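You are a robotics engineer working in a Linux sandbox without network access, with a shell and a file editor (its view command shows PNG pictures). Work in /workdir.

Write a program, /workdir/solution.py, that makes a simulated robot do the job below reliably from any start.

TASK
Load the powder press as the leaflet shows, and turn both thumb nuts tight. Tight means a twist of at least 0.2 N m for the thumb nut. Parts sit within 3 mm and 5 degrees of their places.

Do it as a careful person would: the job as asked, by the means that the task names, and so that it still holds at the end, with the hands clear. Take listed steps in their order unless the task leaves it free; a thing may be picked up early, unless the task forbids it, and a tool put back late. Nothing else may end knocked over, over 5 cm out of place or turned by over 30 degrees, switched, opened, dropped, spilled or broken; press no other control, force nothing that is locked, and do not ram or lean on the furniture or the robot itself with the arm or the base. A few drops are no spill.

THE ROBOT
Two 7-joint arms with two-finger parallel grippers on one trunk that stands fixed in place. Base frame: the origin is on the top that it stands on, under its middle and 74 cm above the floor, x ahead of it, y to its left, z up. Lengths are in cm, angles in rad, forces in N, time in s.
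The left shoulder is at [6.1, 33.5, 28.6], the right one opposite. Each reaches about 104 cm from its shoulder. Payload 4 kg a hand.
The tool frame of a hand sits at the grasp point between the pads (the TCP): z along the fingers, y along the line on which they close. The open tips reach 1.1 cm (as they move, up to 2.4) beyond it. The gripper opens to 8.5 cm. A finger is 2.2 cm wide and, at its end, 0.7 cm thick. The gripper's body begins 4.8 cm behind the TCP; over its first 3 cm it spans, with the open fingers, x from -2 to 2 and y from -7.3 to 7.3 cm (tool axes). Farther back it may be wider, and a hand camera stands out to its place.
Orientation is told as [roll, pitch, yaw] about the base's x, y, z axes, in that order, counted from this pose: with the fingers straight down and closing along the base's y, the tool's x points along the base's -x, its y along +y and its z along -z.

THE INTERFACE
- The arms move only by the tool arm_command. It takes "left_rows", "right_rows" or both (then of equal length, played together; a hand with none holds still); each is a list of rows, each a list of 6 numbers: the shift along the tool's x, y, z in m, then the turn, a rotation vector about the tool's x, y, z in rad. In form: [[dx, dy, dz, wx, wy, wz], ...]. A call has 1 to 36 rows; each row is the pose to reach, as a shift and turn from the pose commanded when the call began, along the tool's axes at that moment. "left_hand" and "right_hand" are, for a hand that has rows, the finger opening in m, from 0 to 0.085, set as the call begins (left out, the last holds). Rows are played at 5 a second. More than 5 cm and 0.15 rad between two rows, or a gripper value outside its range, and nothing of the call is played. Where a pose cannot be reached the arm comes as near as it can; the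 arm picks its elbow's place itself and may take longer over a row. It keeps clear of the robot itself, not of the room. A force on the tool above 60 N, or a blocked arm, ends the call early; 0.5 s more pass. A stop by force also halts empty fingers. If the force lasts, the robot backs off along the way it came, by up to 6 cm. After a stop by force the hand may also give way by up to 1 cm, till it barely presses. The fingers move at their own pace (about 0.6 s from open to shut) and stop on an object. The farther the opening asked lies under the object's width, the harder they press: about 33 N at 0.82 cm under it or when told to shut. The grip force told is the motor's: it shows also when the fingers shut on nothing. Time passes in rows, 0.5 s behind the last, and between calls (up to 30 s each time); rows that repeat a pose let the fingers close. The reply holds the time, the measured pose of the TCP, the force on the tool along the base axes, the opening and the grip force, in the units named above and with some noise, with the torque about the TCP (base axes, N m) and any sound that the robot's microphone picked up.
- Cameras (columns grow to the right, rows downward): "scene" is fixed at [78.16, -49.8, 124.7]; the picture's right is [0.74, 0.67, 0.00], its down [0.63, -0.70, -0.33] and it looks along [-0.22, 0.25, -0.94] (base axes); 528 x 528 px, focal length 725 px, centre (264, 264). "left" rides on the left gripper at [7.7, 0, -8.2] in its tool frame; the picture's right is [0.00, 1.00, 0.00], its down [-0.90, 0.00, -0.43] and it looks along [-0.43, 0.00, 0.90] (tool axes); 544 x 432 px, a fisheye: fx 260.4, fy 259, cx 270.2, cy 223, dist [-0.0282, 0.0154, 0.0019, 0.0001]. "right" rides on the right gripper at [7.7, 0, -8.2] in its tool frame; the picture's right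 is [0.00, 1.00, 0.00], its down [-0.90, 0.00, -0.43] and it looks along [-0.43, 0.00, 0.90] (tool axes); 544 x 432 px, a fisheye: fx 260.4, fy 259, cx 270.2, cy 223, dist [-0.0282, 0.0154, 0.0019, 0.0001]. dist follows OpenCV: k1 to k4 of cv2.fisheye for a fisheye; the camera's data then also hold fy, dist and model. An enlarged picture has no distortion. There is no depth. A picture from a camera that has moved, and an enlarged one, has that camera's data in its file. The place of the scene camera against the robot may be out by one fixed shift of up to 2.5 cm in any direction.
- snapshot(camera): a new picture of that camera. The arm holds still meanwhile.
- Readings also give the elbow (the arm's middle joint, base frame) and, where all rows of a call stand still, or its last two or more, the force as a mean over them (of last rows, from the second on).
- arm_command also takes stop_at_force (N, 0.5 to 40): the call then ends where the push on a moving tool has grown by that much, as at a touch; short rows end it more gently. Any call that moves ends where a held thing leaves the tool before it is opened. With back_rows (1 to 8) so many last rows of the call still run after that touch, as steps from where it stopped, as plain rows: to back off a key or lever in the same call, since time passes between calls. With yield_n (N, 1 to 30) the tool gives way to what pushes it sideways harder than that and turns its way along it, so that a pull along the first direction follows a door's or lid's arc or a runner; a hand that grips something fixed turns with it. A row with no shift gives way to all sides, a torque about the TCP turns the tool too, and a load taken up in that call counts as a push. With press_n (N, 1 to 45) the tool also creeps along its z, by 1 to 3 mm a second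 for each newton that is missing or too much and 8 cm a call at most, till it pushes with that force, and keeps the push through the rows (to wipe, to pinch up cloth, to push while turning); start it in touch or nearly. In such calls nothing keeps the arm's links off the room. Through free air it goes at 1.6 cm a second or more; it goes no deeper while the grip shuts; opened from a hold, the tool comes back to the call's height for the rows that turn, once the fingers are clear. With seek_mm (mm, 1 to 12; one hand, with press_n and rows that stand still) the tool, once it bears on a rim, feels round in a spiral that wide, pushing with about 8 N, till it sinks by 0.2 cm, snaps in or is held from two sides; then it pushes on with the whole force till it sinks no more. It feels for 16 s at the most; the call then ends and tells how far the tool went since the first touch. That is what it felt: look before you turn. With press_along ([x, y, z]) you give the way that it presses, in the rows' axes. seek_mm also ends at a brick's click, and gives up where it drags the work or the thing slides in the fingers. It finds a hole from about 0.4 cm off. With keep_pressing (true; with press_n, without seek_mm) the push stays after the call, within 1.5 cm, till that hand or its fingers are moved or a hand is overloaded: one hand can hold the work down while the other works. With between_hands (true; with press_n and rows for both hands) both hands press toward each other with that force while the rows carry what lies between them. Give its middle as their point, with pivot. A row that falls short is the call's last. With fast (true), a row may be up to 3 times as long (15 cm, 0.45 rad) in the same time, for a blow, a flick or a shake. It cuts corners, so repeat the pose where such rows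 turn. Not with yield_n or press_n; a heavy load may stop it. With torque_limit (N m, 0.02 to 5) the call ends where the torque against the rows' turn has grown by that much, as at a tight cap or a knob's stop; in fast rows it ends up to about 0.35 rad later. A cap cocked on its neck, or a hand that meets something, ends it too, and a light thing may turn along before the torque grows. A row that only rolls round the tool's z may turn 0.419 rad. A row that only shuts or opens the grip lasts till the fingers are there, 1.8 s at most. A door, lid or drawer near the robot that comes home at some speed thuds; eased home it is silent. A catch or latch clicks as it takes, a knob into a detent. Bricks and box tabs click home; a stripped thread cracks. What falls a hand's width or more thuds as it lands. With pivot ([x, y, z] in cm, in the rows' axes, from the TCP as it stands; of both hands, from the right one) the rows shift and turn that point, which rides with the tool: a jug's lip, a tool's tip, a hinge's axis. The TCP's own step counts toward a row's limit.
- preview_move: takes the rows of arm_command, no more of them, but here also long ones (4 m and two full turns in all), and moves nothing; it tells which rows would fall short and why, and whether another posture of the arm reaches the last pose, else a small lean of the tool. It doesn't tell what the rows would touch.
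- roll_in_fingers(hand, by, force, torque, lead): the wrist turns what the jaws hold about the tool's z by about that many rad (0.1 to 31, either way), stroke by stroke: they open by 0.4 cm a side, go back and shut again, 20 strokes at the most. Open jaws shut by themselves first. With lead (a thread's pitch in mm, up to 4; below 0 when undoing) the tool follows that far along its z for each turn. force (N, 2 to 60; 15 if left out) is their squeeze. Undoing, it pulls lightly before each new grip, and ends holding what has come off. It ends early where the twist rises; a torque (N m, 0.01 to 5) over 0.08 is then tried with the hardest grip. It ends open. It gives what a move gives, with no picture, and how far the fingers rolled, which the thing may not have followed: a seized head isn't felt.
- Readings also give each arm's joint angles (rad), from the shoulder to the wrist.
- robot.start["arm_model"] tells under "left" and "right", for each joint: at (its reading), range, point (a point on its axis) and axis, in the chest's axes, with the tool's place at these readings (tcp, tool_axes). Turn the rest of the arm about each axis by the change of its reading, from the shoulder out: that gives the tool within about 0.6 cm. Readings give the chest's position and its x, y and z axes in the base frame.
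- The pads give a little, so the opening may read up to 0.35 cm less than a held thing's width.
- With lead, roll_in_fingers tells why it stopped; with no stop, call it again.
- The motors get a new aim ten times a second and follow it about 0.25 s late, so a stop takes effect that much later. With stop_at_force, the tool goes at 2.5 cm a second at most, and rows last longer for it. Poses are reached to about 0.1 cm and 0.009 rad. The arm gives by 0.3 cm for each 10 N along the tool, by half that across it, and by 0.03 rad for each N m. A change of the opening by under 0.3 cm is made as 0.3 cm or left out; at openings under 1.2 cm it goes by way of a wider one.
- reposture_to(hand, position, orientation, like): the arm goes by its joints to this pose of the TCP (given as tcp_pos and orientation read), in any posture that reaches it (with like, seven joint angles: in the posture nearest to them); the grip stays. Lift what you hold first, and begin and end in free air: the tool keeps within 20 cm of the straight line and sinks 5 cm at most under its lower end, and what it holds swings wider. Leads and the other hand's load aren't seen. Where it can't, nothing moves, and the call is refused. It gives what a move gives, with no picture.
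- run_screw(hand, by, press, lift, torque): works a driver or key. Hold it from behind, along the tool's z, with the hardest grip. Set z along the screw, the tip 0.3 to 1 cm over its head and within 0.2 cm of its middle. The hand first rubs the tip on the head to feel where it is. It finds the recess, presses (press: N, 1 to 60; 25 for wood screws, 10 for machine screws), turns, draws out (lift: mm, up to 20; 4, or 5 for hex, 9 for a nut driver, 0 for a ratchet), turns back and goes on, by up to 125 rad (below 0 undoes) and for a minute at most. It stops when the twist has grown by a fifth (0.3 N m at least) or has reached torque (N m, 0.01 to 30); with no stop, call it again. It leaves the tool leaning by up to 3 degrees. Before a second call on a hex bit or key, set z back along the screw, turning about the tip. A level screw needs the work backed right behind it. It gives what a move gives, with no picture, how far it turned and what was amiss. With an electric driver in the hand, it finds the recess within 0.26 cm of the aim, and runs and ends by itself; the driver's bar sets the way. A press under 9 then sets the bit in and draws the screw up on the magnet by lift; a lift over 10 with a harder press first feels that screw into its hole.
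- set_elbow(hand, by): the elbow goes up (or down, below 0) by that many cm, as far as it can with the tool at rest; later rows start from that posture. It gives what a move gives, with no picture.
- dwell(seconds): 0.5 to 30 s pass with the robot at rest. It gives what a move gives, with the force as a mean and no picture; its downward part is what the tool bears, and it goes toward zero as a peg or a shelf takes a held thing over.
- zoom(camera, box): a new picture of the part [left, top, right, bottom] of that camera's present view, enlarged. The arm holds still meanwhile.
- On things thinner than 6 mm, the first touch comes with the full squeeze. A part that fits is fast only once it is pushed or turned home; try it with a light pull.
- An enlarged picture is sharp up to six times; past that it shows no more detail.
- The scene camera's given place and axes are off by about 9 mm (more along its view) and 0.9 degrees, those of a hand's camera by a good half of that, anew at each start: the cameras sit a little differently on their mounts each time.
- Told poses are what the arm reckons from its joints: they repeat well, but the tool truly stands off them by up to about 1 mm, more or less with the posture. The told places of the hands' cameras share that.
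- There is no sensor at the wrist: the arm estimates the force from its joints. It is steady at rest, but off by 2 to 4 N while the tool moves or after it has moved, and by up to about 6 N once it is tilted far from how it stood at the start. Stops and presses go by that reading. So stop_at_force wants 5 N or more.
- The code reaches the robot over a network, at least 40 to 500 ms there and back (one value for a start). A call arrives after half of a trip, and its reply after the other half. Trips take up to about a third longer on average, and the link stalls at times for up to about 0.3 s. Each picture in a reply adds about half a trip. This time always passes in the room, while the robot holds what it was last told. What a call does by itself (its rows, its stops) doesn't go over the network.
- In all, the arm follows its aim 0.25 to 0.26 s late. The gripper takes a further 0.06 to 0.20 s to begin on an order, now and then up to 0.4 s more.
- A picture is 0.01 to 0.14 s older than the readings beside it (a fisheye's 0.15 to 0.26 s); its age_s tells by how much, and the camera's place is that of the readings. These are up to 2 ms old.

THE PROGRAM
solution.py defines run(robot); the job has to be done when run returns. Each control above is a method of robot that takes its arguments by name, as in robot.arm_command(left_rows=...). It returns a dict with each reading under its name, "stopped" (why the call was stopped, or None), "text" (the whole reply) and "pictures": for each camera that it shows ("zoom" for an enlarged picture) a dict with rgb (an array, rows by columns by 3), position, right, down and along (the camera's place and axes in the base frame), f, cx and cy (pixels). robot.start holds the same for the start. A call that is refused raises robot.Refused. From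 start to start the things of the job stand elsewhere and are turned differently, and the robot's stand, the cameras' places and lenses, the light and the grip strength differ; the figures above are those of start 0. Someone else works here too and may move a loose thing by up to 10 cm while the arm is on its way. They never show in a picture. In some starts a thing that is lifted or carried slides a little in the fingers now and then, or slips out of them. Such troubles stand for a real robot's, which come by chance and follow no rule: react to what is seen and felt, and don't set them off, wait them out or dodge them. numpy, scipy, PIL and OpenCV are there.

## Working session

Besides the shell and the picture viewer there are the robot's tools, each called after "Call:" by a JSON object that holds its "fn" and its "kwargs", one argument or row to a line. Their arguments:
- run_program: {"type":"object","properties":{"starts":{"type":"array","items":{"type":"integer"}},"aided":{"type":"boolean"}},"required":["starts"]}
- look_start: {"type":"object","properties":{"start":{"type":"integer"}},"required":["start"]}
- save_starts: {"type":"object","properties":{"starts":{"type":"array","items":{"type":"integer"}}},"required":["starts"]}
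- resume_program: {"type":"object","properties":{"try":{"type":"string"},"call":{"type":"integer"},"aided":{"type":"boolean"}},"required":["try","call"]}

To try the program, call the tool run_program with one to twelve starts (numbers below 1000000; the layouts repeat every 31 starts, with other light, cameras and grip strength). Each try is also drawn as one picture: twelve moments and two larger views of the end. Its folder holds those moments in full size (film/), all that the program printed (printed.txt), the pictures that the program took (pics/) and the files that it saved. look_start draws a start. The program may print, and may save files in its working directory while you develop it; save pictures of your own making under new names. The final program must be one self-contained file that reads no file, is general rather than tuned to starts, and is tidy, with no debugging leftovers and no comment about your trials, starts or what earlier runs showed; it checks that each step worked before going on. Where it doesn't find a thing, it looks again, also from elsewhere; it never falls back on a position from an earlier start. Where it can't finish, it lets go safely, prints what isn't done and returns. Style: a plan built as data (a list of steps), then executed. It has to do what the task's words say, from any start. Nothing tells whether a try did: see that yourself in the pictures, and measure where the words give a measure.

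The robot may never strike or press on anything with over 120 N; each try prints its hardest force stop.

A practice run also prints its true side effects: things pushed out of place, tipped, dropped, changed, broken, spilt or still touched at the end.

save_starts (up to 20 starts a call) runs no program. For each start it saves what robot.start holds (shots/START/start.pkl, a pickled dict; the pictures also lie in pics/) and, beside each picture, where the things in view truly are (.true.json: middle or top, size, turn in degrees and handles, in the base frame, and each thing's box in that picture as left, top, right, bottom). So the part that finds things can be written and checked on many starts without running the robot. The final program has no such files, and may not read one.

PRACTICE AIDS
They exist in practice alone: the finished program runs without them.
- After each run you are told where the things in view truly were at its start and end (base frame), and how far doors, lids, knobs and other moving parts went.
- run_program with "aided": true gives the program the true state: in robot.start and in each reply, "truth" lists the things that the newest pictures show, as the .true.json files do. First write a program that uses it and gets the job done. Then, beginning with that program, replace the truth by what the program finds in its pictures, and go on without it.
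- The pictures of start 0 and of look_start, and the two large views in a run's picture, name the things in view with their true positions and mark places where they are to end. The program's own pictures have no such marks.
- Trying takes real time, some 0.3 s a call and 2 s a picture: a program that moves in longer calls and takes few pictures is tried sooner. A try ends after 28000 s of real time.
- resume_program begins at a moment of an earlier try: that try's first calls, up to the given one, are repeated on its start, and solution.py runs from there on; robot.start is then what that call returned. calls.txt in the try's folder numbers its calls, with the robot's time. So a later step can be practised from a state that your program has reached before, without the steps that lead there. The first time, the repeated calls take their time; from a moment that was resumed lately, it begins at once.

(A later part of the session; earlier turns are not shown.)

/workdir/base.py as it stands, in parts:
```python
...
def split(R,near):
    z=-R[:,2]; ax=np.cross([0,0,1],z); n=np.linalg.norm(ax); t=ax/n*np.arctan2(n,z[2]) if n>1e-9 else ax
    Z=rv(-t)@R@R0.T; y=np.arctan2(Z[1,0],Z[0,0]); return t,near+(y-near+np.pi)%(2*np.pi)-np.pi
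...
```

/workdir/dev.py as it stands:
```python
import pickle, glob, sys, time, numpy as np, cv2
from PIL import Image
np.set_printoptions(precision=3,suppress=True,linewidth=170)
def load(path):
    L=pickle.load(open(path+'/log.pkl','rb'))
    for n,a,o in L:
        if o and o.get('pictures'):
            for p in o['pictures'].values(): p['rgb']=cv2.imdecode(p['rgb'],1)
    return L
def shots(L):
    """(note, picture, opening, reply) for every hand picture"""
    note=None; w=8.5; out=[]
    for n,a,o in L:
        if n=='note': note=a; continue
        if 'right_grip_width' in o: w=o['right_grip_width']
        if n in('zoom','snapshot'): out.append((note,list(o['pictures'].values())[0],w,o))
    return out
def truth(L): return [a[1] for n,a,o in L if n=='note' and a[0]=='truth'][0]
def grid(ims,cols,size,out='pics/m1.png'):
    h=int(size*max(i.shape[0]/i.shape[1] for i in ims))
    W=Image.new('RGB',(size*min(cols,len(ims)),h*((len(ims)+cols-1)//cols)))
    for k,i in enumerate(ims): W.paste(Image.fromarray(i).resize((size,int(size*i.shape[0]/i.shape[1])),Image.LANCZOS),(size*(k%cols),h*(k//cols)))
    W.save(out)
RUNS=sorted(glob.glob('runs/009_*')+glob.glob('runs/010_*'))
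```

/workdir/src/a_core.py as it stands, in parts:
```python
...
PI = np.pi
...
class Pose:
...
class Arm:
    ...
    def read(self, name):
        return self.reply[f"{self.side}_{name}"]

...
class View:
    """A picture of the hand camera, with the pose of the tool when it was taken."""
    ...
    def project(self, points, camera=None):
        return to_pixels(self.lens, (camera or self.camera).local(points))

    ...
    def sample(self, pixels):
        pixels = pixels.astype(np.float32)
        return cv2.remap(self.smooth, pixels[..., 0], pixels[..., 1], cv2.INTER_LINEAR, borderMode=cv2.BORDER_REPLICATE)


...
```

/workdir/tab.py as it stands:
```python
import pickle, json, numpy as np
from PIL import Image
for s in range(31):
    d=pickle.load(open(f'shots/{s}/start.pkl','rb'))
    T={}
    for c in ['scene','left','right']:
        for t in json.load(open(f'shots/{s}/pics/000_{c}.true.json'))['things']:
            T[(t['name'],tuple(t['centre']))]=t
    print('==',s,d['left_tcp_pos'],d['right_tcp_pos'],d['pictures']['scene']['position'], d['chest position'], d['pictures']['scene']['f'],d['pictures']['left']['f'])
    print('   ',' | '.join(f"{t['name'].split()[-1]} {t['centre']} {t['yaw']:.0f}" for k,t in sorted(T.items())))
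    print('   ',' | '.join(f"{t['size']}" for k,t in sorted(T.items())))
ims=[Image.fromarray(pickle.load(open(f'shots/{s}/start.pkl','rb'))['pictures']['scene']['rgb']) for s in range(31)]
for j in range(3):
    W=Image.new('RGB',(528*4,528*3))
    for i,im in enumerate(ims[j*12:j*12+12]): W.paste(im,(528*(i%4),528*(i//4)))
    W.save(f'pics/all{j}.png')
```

View /workdir/start0/pics/000_scene.png

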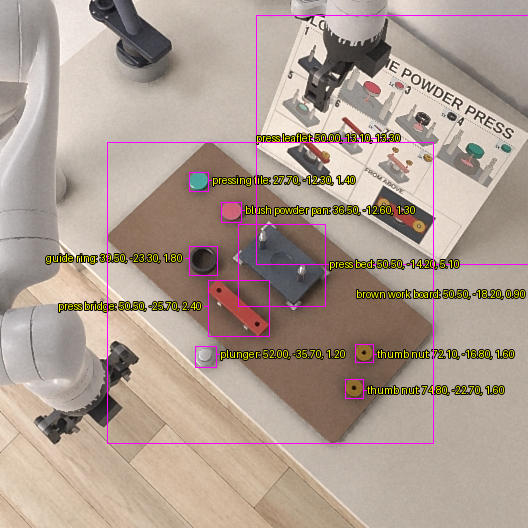

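```bash
cd /workdir; cat > t1.py <<'E'
from dev import *
ims=[]
for r in RUNS[:18]:
    L=load(r); S=shots(L)
    for n,p,w,o in S:
        if n[0]=='part' and n[1]=='plunger': ims.append(p['rgb'])
grid(ims[::2]+ims[1::6],6,260)
L=load(RUNS[1]); S=shots(L)
grid([p['rgb'] for n,p,w,o in S if n[0]=='survey'],3,544,'pics/m2.png')
E
python3 t1.py; python3 tab.py 2>/dev/null | head -40
```

```text
== 0 [45.97, 2.57, 36.1] [51.22, -52.85, 29.18] [ 78.16 -49.8  124.7 ] [0.0, -0.01, 28.58] 725.3 260.4
    pan [36.5, -12.6, 1.3] -87 | board [50.5, -18.2, 0.9] 0 | ring [39.5, -23.3, 1.8] 8 | plunger [52.0, -35.7, 1.2] -30 | bed [50.5, -14.2, 5.1] 0 | bridge [50.5, -25.7, 2.4] 0 | leaflet [50.0, 13.1, 13.3] 7 | tile [27.7, -12.3, 1.4] -18 | nut [72.1, -16.8, 1.6] 118 | nut [74.8, -22.7, 1.6] 73
    [3.7, 3.7, 1.0] | [56.0, 28.0, 1.8] | [5.0, 5.0, 2.0] | [3.6, 3.6, 2.4] | [13.6, 8.4, 8.6] | [12.4, 2.6, 1.2] | [42.0, 19.3, 26.5] | [3.6, 3.6, 1.2] | [3.0, 3.0, 1.5] | [3.0, 3.0, 1.5]
== 1 [45.89, 2.85, 36.08] [49.28, -50.12, 34.42] [ 76.8  -36.61  92.15] [-0.0, 0.0, 28.59] 522.7 260.4
    pan [39.5, -24.6, 1.3] 36 | board [50.5, -18.2, 0.9] 0 | ring [35.6, -16.8, 1.8] 103 | plunger [65.8, -19.6, 2.0] -49 | bed [50.5, -14.2, 5.1] 0 | bridge [48.2, -25.4, 2.3] -151 | leaflet [54.1, 12.0, 13.3] 9 | tile [32.1, -28.7, 1.4] 128 | nut [51.6, -33.2, 1.1] -27 | nut [75.8, -16.4, 1.6] 132
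    [3.7, 3.7, 1.0] | [56.0, 28.0, 1.8] | [5.0, 5.0, 2.0] | [3.6, 3.6, 2.4] | [13.6, 8.4, 8.6] | [12.4, 2.6, 1.2] | [42.0, 19.3, 26.5] | [3.6, 3.6, 1.2] | [3.0, 3.0, 1.5] | [3.0, 3.0, 1.5]
== 2 [45.81, -4.27, 36.07] [50.97, -44.96, 25.58] [ 71.12 -43.75  96.22] [-0.01, 0.01, 28.59] 559.5 260.4
    pan [36.2, -25.0, 1.3] 57 | board [50.5, -18.2, 0.9] 0 | ring [36.8, -17.3, 1.8] -23 | plunger [82.3, -22.5, 1.2] -68 | bed [50.5, -14.2, 5.1] 0 | bridge [56.9, -21.9, 1.4] -175 | leaflet [49.6, 12.6, 13.3] -12 | tile [21.2, -20.5, 1.0] 139 | nut [53.3, -34.6, 0.8] 180 | nut [68.8, -20.6, 1.6] 172
    [3.7, 3.7, 1.0] | [56.0, 28.0, 1.8] | [5.0, 5.0, 2.0] | [3.6, 3.6, 2.4] | [13.6, 8.4, 8.6] | [12.4, 2.6, 1.2] | [42.0, 19.3, 26.5] | [3.6, 3.6, 1.2] | [3.0, 3.0, 1.5] | [3.0, 3.0, 1.5]
== 3 [54.35, 1.21, 29.34] [48.65, -52.76, 26.66] [ 58.88 -38.66  93.03] [0.02, -0.01, 28.57] 538.7 260.4
    pan [37.0, -10.7, 1.3] 0 | board [50.5, -18.2, 0.9] 0 | ring [36.0, -17.5, 1.8] 38 | plunger [47.1, -34.7, 1.2] -136 | bed [50.5, -14.2, 5.1] 0 | bridge [38.4, -25.6, 1.4] -7 | leaflet [53.8, 9.4, 13.3] -3 | tile [27.5, -12.3, 1.4] -112 | nut [67.0, -8.8, 1.6] -59 | nut [77.7, -16.3, 1.6] 115
    [3.7, 3.7, 1.0] | [56.0, 28.0, 1.8] | [5.0, 5.0, 2.0] | [3.6, 3.6, 2.4] | [13.6, 8.4, 8.6] | [12.4, 2.6, 1.2] | [42.0, 19.3, 26.5] | [3.6, 3.6, 1.2] | [3.0, 3.0, 1.5] | [3.0, 3.0, 1.5]
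== 4 [45.99, -1.06, 36.08] [50.97, -47.52, 26.28] [ 90.99 -48.94  80.01] [0.01, -0.0, 28.6] 647.7 260.4
    pan [37.0, -10.7, 1.3] 0 | board [50.5, -18.2, 0.9] 0 | ring [37.0, -19.2, 1.8] 0 | plunger [77.8, -13.9, 2.0] 11 | bed [50.5, -14.2, 5.1] 0 | bridge [46.2, -26.5, 2.1] 89 | leaflet [52.1, 11.1, 13.3] -7 | tile [22.1, -18.6, 1.3] 39 | nut [69.7, -6.2, 1.6] -108 | nut [75.7, -19.8, 1.6] -110
    [3.7, 3.7, 1.0] | [56.0, 28.0, 1.8] | [5.0, 5.0, 2.0] | [3.6, 3.6, 2.4] | [13.6, 8.4, 8.6] | [12.4, 2.6, 1.2] | [42.0, 19.3, 26.5] | [3.6, 3.6, 1.2] | [3.0, 3.0, 1.5] | [3.0, 3.0, 1.5]
== 5 [54.11, 4.9, 34.65] [51.35, -46.0, 27.6] [ 67.31 -35.98  90.9 ] [0.0, -0.01, 28.56] 494.8 260.4
    pan [39.1, -16.7, 1.3] -30 | board [50.5, -18.2, 0.9] 0 | ring [35.4, -23.9, 1.8] 83 | plunger [49.6, -5.0, 2.0] -179 | bed [50.5, -14.2, 5.1] 0 | bridge [55.7, -25.6, 2.2] -177 | leaflet [51.2, 10.3, 13.3] -1 | tile [24.3, -11.3, 1.4] 71 | nut [49.6, -34.6, 0.8] 96 | nut [73.0, -21.6, 1.6] -104
    [3.7, 3.7, 1.0] | [56.0, 28.0, 1.8] | [5.0, 5.0, 2.0] | [3.6, 3.6, 2.4] | [13.6, 8.4, 8.6] | [12.4, 2.6, 1.2] | [42.0, 19.3, 26.5] | [3.6, 3.6, 1.2] | [3.0, 3.0, 1.5] | [3.0, 3.0, 1.5]
== 6 [54.07, 5.78, 30.09] [47.49, -38.31, 31.06] [ 72.26 -36.88  93.66] [-0.0, 0.02, 28.55] 487.5 260.4
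    pan [37.0, -10.7, 1.3] 0 | board [50.5, -18.2, 0.9] 0 | ring [35.4, -22.1, 1.8] 58 | plunger [66.8, -28.8, 2.0] -75 | bed [50.5, -14.2, 5.1] 0 | bridge [50.5, -25.7, 2.4] 0 | leaflet [51.2, 10.6, 13.3] 5 | tile [17.2, -14.9, 0.6] 152 | nut [47.2, -32.1, 1.6] -30 | nut [73.4, -22.2, 1.6] -111
    [3.7, 3.7, 1.0] | [56.0, 28.0, 1.8] | [5.0, 5.0, 2.0] | [3.6, 3.6, 2.4] | [13.6, 8.4, 8.6] | [12.4, 2.6, 1.2] | [42.0, 19.3, 26.5] | [3.6, 3.6, 1.2] | [3.0, 3.0, 1.5] | [3.0, 3.0, 1.5]
== 7 [54.2, 4.0, 34.9] [42.21, -46.23, 28.27] [ 53.47 -50.12  86.79] [-0.01, 0.0, 28.59] 725.3 260.4
    pan [31.6, -16.6, 1.3] 1 | board [45.5, -18.2, 0.9] 0 | ring [32.3, -25.5, 1.8] 97 | plunger [55.9, -26.9, 2.0] -125 | bed [45.5, -14.2, 5.1] 0 | bridge [42.3, -24.7, 2.4] -148 | leaflet [49.0, 9.2, 13.3] 0 | tile [26.2, -10.0, 1.4] -5 | nut [62.5, -29.0, 1.6] 171 | nut [67.6, -15.4, 1.6] 58
    [3.7, 3.7, 1.0] | [56.0, 28.0, 1.8] | [5.0, 5.0, 2.0] | [3.6, 3.6, 2.4] | [13.6, 8.4, 8.6] | [12.4, 2.6, 1.2] | [42.0, 19.3, 26.5] | [3.6, 3.6, 1.2] | [3.0, 3.0, 1.5] | [3.0, 3.0, 1.5]
== 8 [54.35, 0.73, 28.71] [51.7, -46.83, 27.13] [ 69.32 -46.11  95.44] [-0.0, 0.0, 28.57] 570.6 260.4
    pan [37.0, -10.7, 1.3] 0 | board [50.5, -18.2, 0.9] 0 | ring [37.0, -19.2, 1.8] 0 | plunger [67.5, -14.3, 2.0] -19 | bed [50.5, -14.2, 5.1] 0 | bridge [54.4, -25.5, 2.4] -21 | leaflet [46.8, 13.0, 13.3] 4 | tile [40.5, -30.5, 1.4] -107 | nut [64.5, -22.7, 1.6] -148 | nut [76.3, -17.9, 1.6] -47
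    [3.7, 3.7, 1.0] | [56.0, 28.0, 1.8] | [5.0, 5.0, 2.0] | [3.6, 3.6, 2.4] | [13.6, 8.4, 8.6] | [12.4, 2.6, 1.2] | [42.0, 19.3, 26.5] | [3.6, 3.6, 1.2] | [3.0, 3.0, 1.5] | [3.0, 3.0, 1.5]
== 9 [46.01, 0.44, 36.06] [44.29, -48.27, 35.66] [ 45.85 -41.37  97.13] [-0.01, 0.0, 28.58] 471.1 260.4
    pan [35.5, -25.7, 1.3] 134 | board [45.5, -18.2, 0.9] 0 | ring [31.5, -15.6, 1.8] -136 | plunger [70.8, -9.6, 2.0] -58 | bed [45.5, -14.2, 5.1] 0 | bridge [45.5, -25.7, 2.4] 0 | leaflet [46.7, 11.1, 13.3] -8 | tile [12.5, -15.8, 0.6] 135 | nut [37.8, -32.8, 1.3] -34 | nut [71.7, -17.2, 1.6] -23
    [3.7, 3.7, 1.0] | [56.0, 28.0, 1.8] | [5.0, 5.0, 2.0] | [3.6, 3.6, 2.4] | [13.6, 8.4, 8.6] | [12.4, 2.6, 1.2] | [42.0, 19.3, 26.5] | [3.6, 3.6, 1.2] | [3.0, 3.0, 1.5] | [3.0, 3.0, 1.5]
== 10 [45.88, 2.41, 36.0] [47.93, -45.3, 28.71] [ 53.52 -37.7   93.13] [0.02, -0.01, 28.58] 586.9 260.4
    pan [37.3, -12.8, 1.3] 147 | board [50.5, -18.2, 0.9] 0 | ring [37.0, -19.2, 1.8] 0 | plunger [46.5, -34.5, 1.2] 107 | bed [50.5, -14.2, 5.1] 0 | bridge [52.5, -22.6, 1.9] 171 | leaflet [46.1, 10.5, 13.3] 8 | tile [21.9, -21.7, 1.2] -20 | nut [57.9, -30.8, 1.6] 177 | nut [71.8, -17.4, 1.6] -34
    [3.7, 3.7, 1.0] | [56.0, 28.0, 1.8] | [5.0, 5.0, 2.0] | [3.6, 3.6, 2.4] | [13.6, 8.4, 8.6] | [12.4, 2.6, 1.2] | [42.0, 19.3, 26.5] | [3.6, 3.6, 1.2] | [3.0, 3.0, 1.5] | [3.0, 3.0, 1.5]
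== 11 [54.08, 5.48, 32.4] [38.38, -45.32, 33.5] [ 42.3  -45.73  94.29] [-0.01, 0.01, 28.58] 624.8 260.4
    pan [37.0, -10.7, 1.3] 0 | board [50.5, -18.2, 0.9] 0 | ring [37.0, -19.2, 1.8] 0 | plunger [79.8, -10.6, 1.7] -73 | bed [50.5, -14.2, 5.1] 0 | bridge [50.5, -25.7, 2.4] 0 | leaflet [46.4, 10.3, 13.3] -2 | tile [35.5, -27.8, 1.4] -114 | nut [62.3, -31.1, 1.6] -67 | nut [69.9, -20.7, 1.6] -44
    [3.7, 3.7, 1.0] | [56.0, 28.0, 1.8] | [5.0, 5.0, 2.0] | [3.6, 3.6, 2.4] | [13.6, 8.4, 8.6] | [12.4, 2.6, 1.2] | [42.0, 19.3, 26.5] | [3.6, 3.6, 1.2] | [3.0, 3.0, 1.5] | [3.0, 3.0, 1.5]
== 12 [45.99, 0.92, 36.04] [41.28, -52.66, 27.52] [ 49.73 -39.32  96.02] [0.01, -0.02, 28.6] 630.3 260.4
    pan [34.7, -25.5, 1.3] 85 | board [50.5, -18.2, 0.9] 0 | ring [37.0, -19.2, 1.8] 0 | plunger [72.5, -8.0, 2.0] -81 | bed [50.5, -14.2, 5.1] 0 | bridge [53.2, -23.6, 2.3] 10 | leaflet [54.9, 12.6, 13.3] 0 | tile [27.6, -25.5, 1.4] -19 | nut [46.3, -6.4, 1.6] -39 | nut [72.6, -18.8, 1.6] -142
    [3.7, 3.7, 1.0] | [56.0, 28.0, 1.8] | [5.0, 5.0, 2.0] | [3.6, 3.6, 2.4] | [13.6, 8.4, 8.6] | [12.4, 2.6, 1.2] | [42.0, 19.3, 26.5] | [3.6, 3.6, 1.2] | [3.0, 3.0, 1.5] | [3.0, 3.0, 1.5]
== 13 [46.01, 0.45, 35.99] [48.64, -40.24, 31.45] [ 52.17 -35.17  95.29] [-0.0, -0.01, 28.58] 625.2 260.4
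```

View /workdir/pics/m1.png

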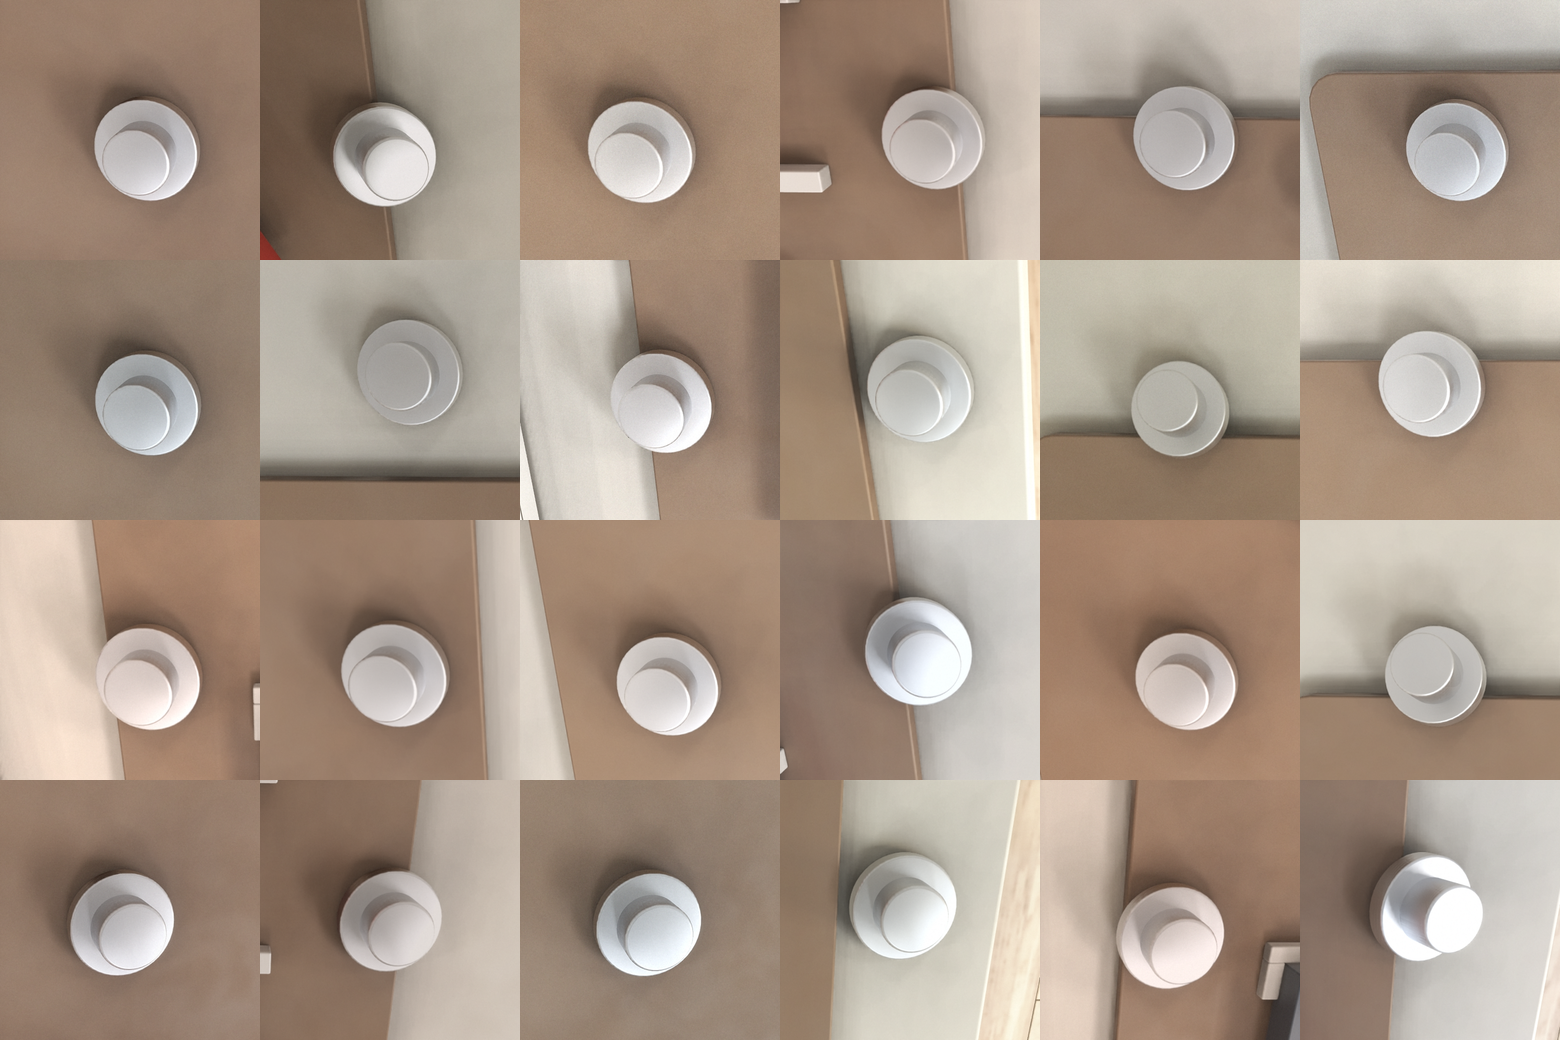

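View /workdir/pics/m2.png

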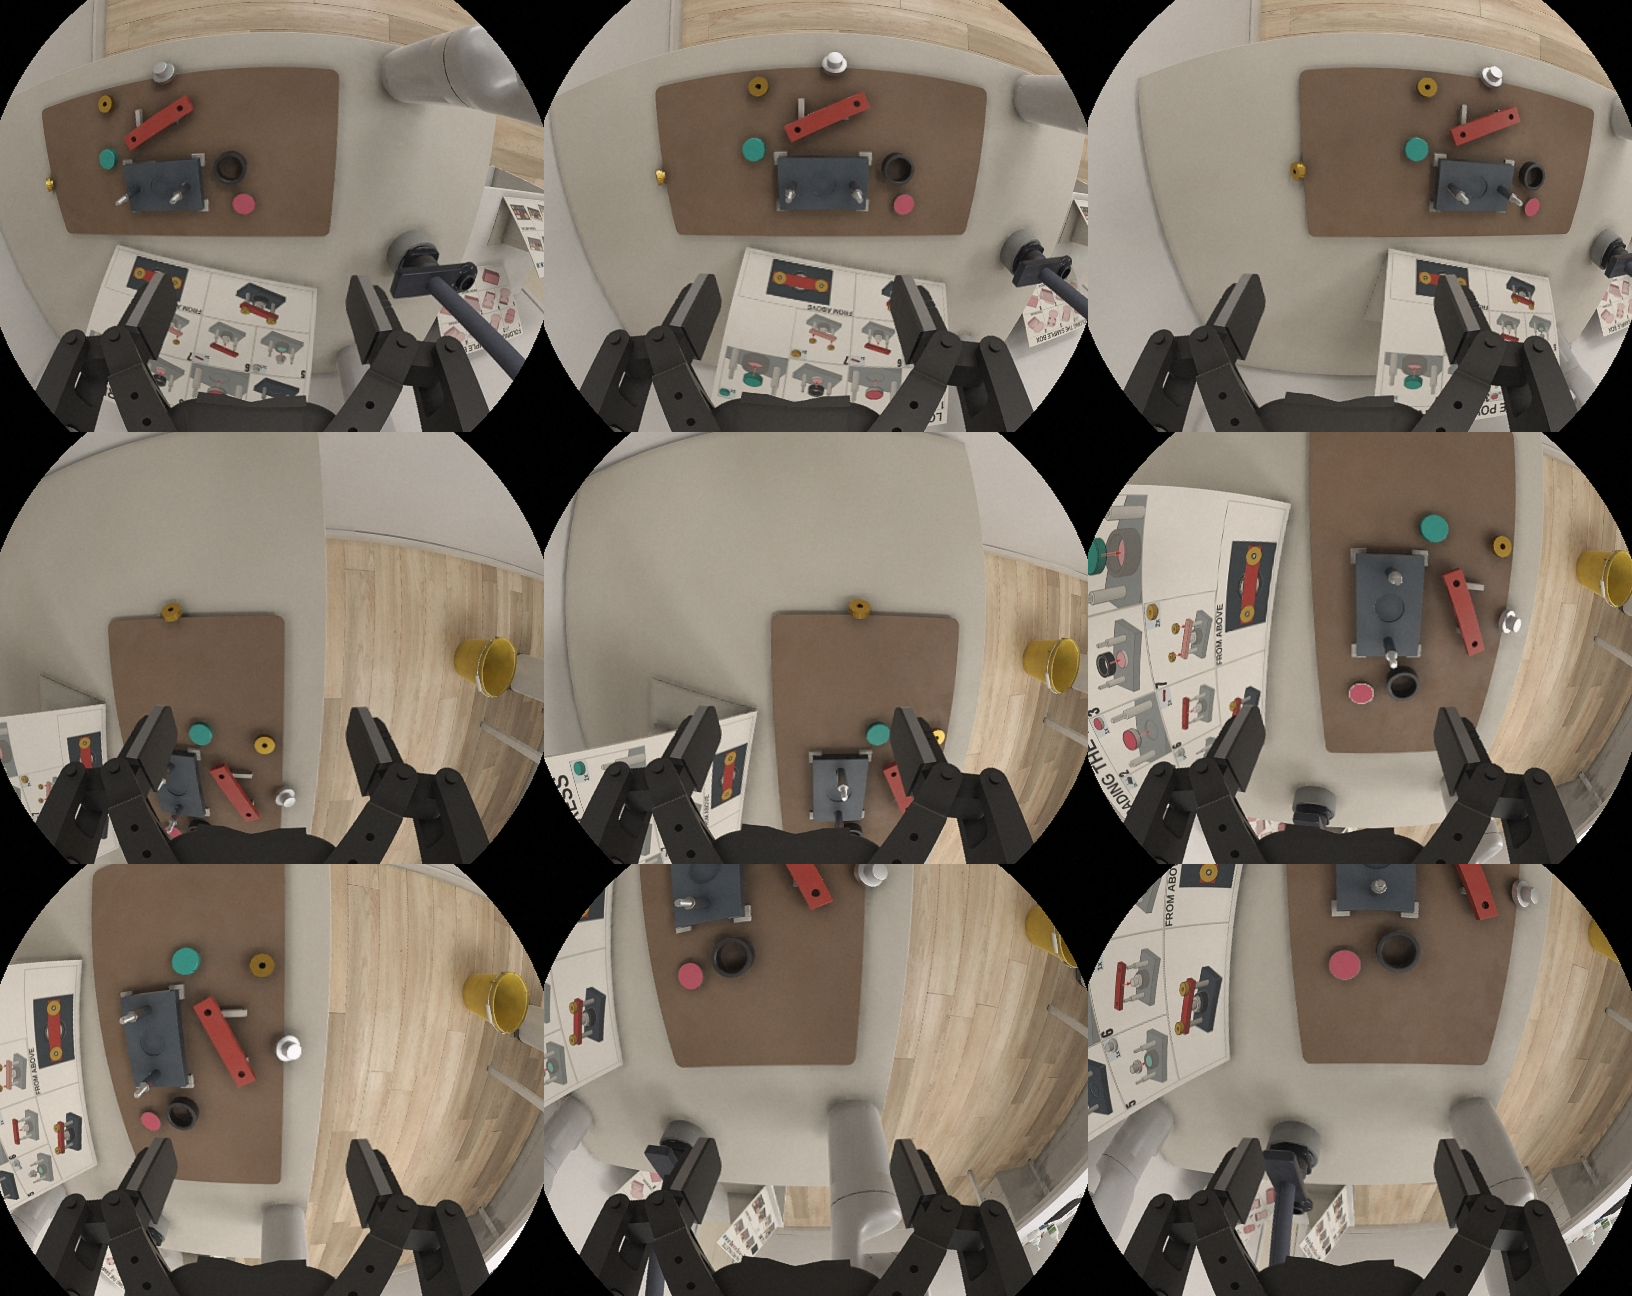

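```bash
cd /workdir; cat > t1.py <<'E'
from dev import *
exec(open('src/a_core.py').read())
# colour statistics of the parts in the survey views, relative to the board
import collections
H=dict(pan=1.0,ring=2.0,tile=1.2,plunger=2.4,bridge=1.2,nut=1.5); RR=dict(pan=1.0,ring=2.25,tile=1,plunger=.6,bridge=.6,nut=1.0)
st=collections.defaultdict(list)
for r in RUNS:
    L=load(r); S=shots(L); T=truth(L)
    for n,p,w,o in S:
        if n[:2]!=('survey',0): continue
        v=View(p,w,Pose())
        g=np.stack(np.meshgrid(np.arange(26,72,.5),np.arange(-31,-6,.5),[.8]),-1)[:,:,0]
        ref=np.median(np.log(v.sample(v.project(g))+5).reshape(-1,3),0)
        g=np.stack(np.meshgrid(np.arange(20,80,.5),np.arange(-36.5,-34,.5),[0]),-1)[:,:,0]
        tab=np.median(np.log(v.sample(v.project(g))+5).reshape(-1,3),0)
        f=lambda c:[c[0]-c[1],c[2]-c[1],c.mean()]
        st['abs board'].append(f(ref)); st['abs table'].append(f(tab)); st['table'].append(f(tab-ref))
        for t in T:
            k=t['name'].split()[-1]
            if k in('board','leaflet') or t['tilt']>5: continue
            c=np.array(t['centre']); a=np.arange(16)*PI/8
            if abs(c[0]-v.camera.p[0])>22: continue
            P=c+np.c_[np.cos(a),np.sin(a),0*a]*RR.get(k,3)+Z*(H[k]/2 if k in H else -2.5)
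            st[k].append(f(np.median(np.log(v.sample(v.project(P[None]))[0]+5),0)-ref))
for k,a in st.items():
    a=np.array(a); print(f'{k:10}',len(a),np.median(a,0),np.percentile(a,3,0),np.percentile(a,97,0))
E
python3 t1.py
```

```text
abs board  54 [ 0.203 -0.155  4.614] [ 0.158 -0.197  4.473] [ 0.263 -0.115  4.761]
abs table  54 [ 0.038 -0.062  5.226] [ 0.002 -0.09   5.07 ] [ 0.086 -0.026  5.356]
table      54 [-0.164  0.095  0.603] [-0.178  0.073  0.565] [-0.155  0.106  0.655]
pan        36 [0.454 0.305 0.245] [0.402 0.278 0.202] [0.491 0.318 0.326]
ring       38 [-0.121  0.107 -0.389] [-0.155  0.051 -0.497] [-0.063  0.141 -0.154]
tile       26 [-1.002  0.095  0.157] [-1.056  0.075  0.068] [-0.712  0.11   0.307]
bridge     16 [ 0.575  0.06  -0.067] [ 0.467  0.042 -0.133] [0.615 0.098 0.02 ]
nut        48 [ 0.037 -0.531 -0.113] [-0.059 -0.625 -0.302] [ 0.066 -0.277  0.168]
bed        38 [-0.256  0.22  -0.185] [-0.273  0.195 -0.228] [-0.239  0.242 -0.121]
plunger    24 [-0.18   0.125  0.425] [-0.193  0.106  0.273] [-0.168  0.161  0.781]
```

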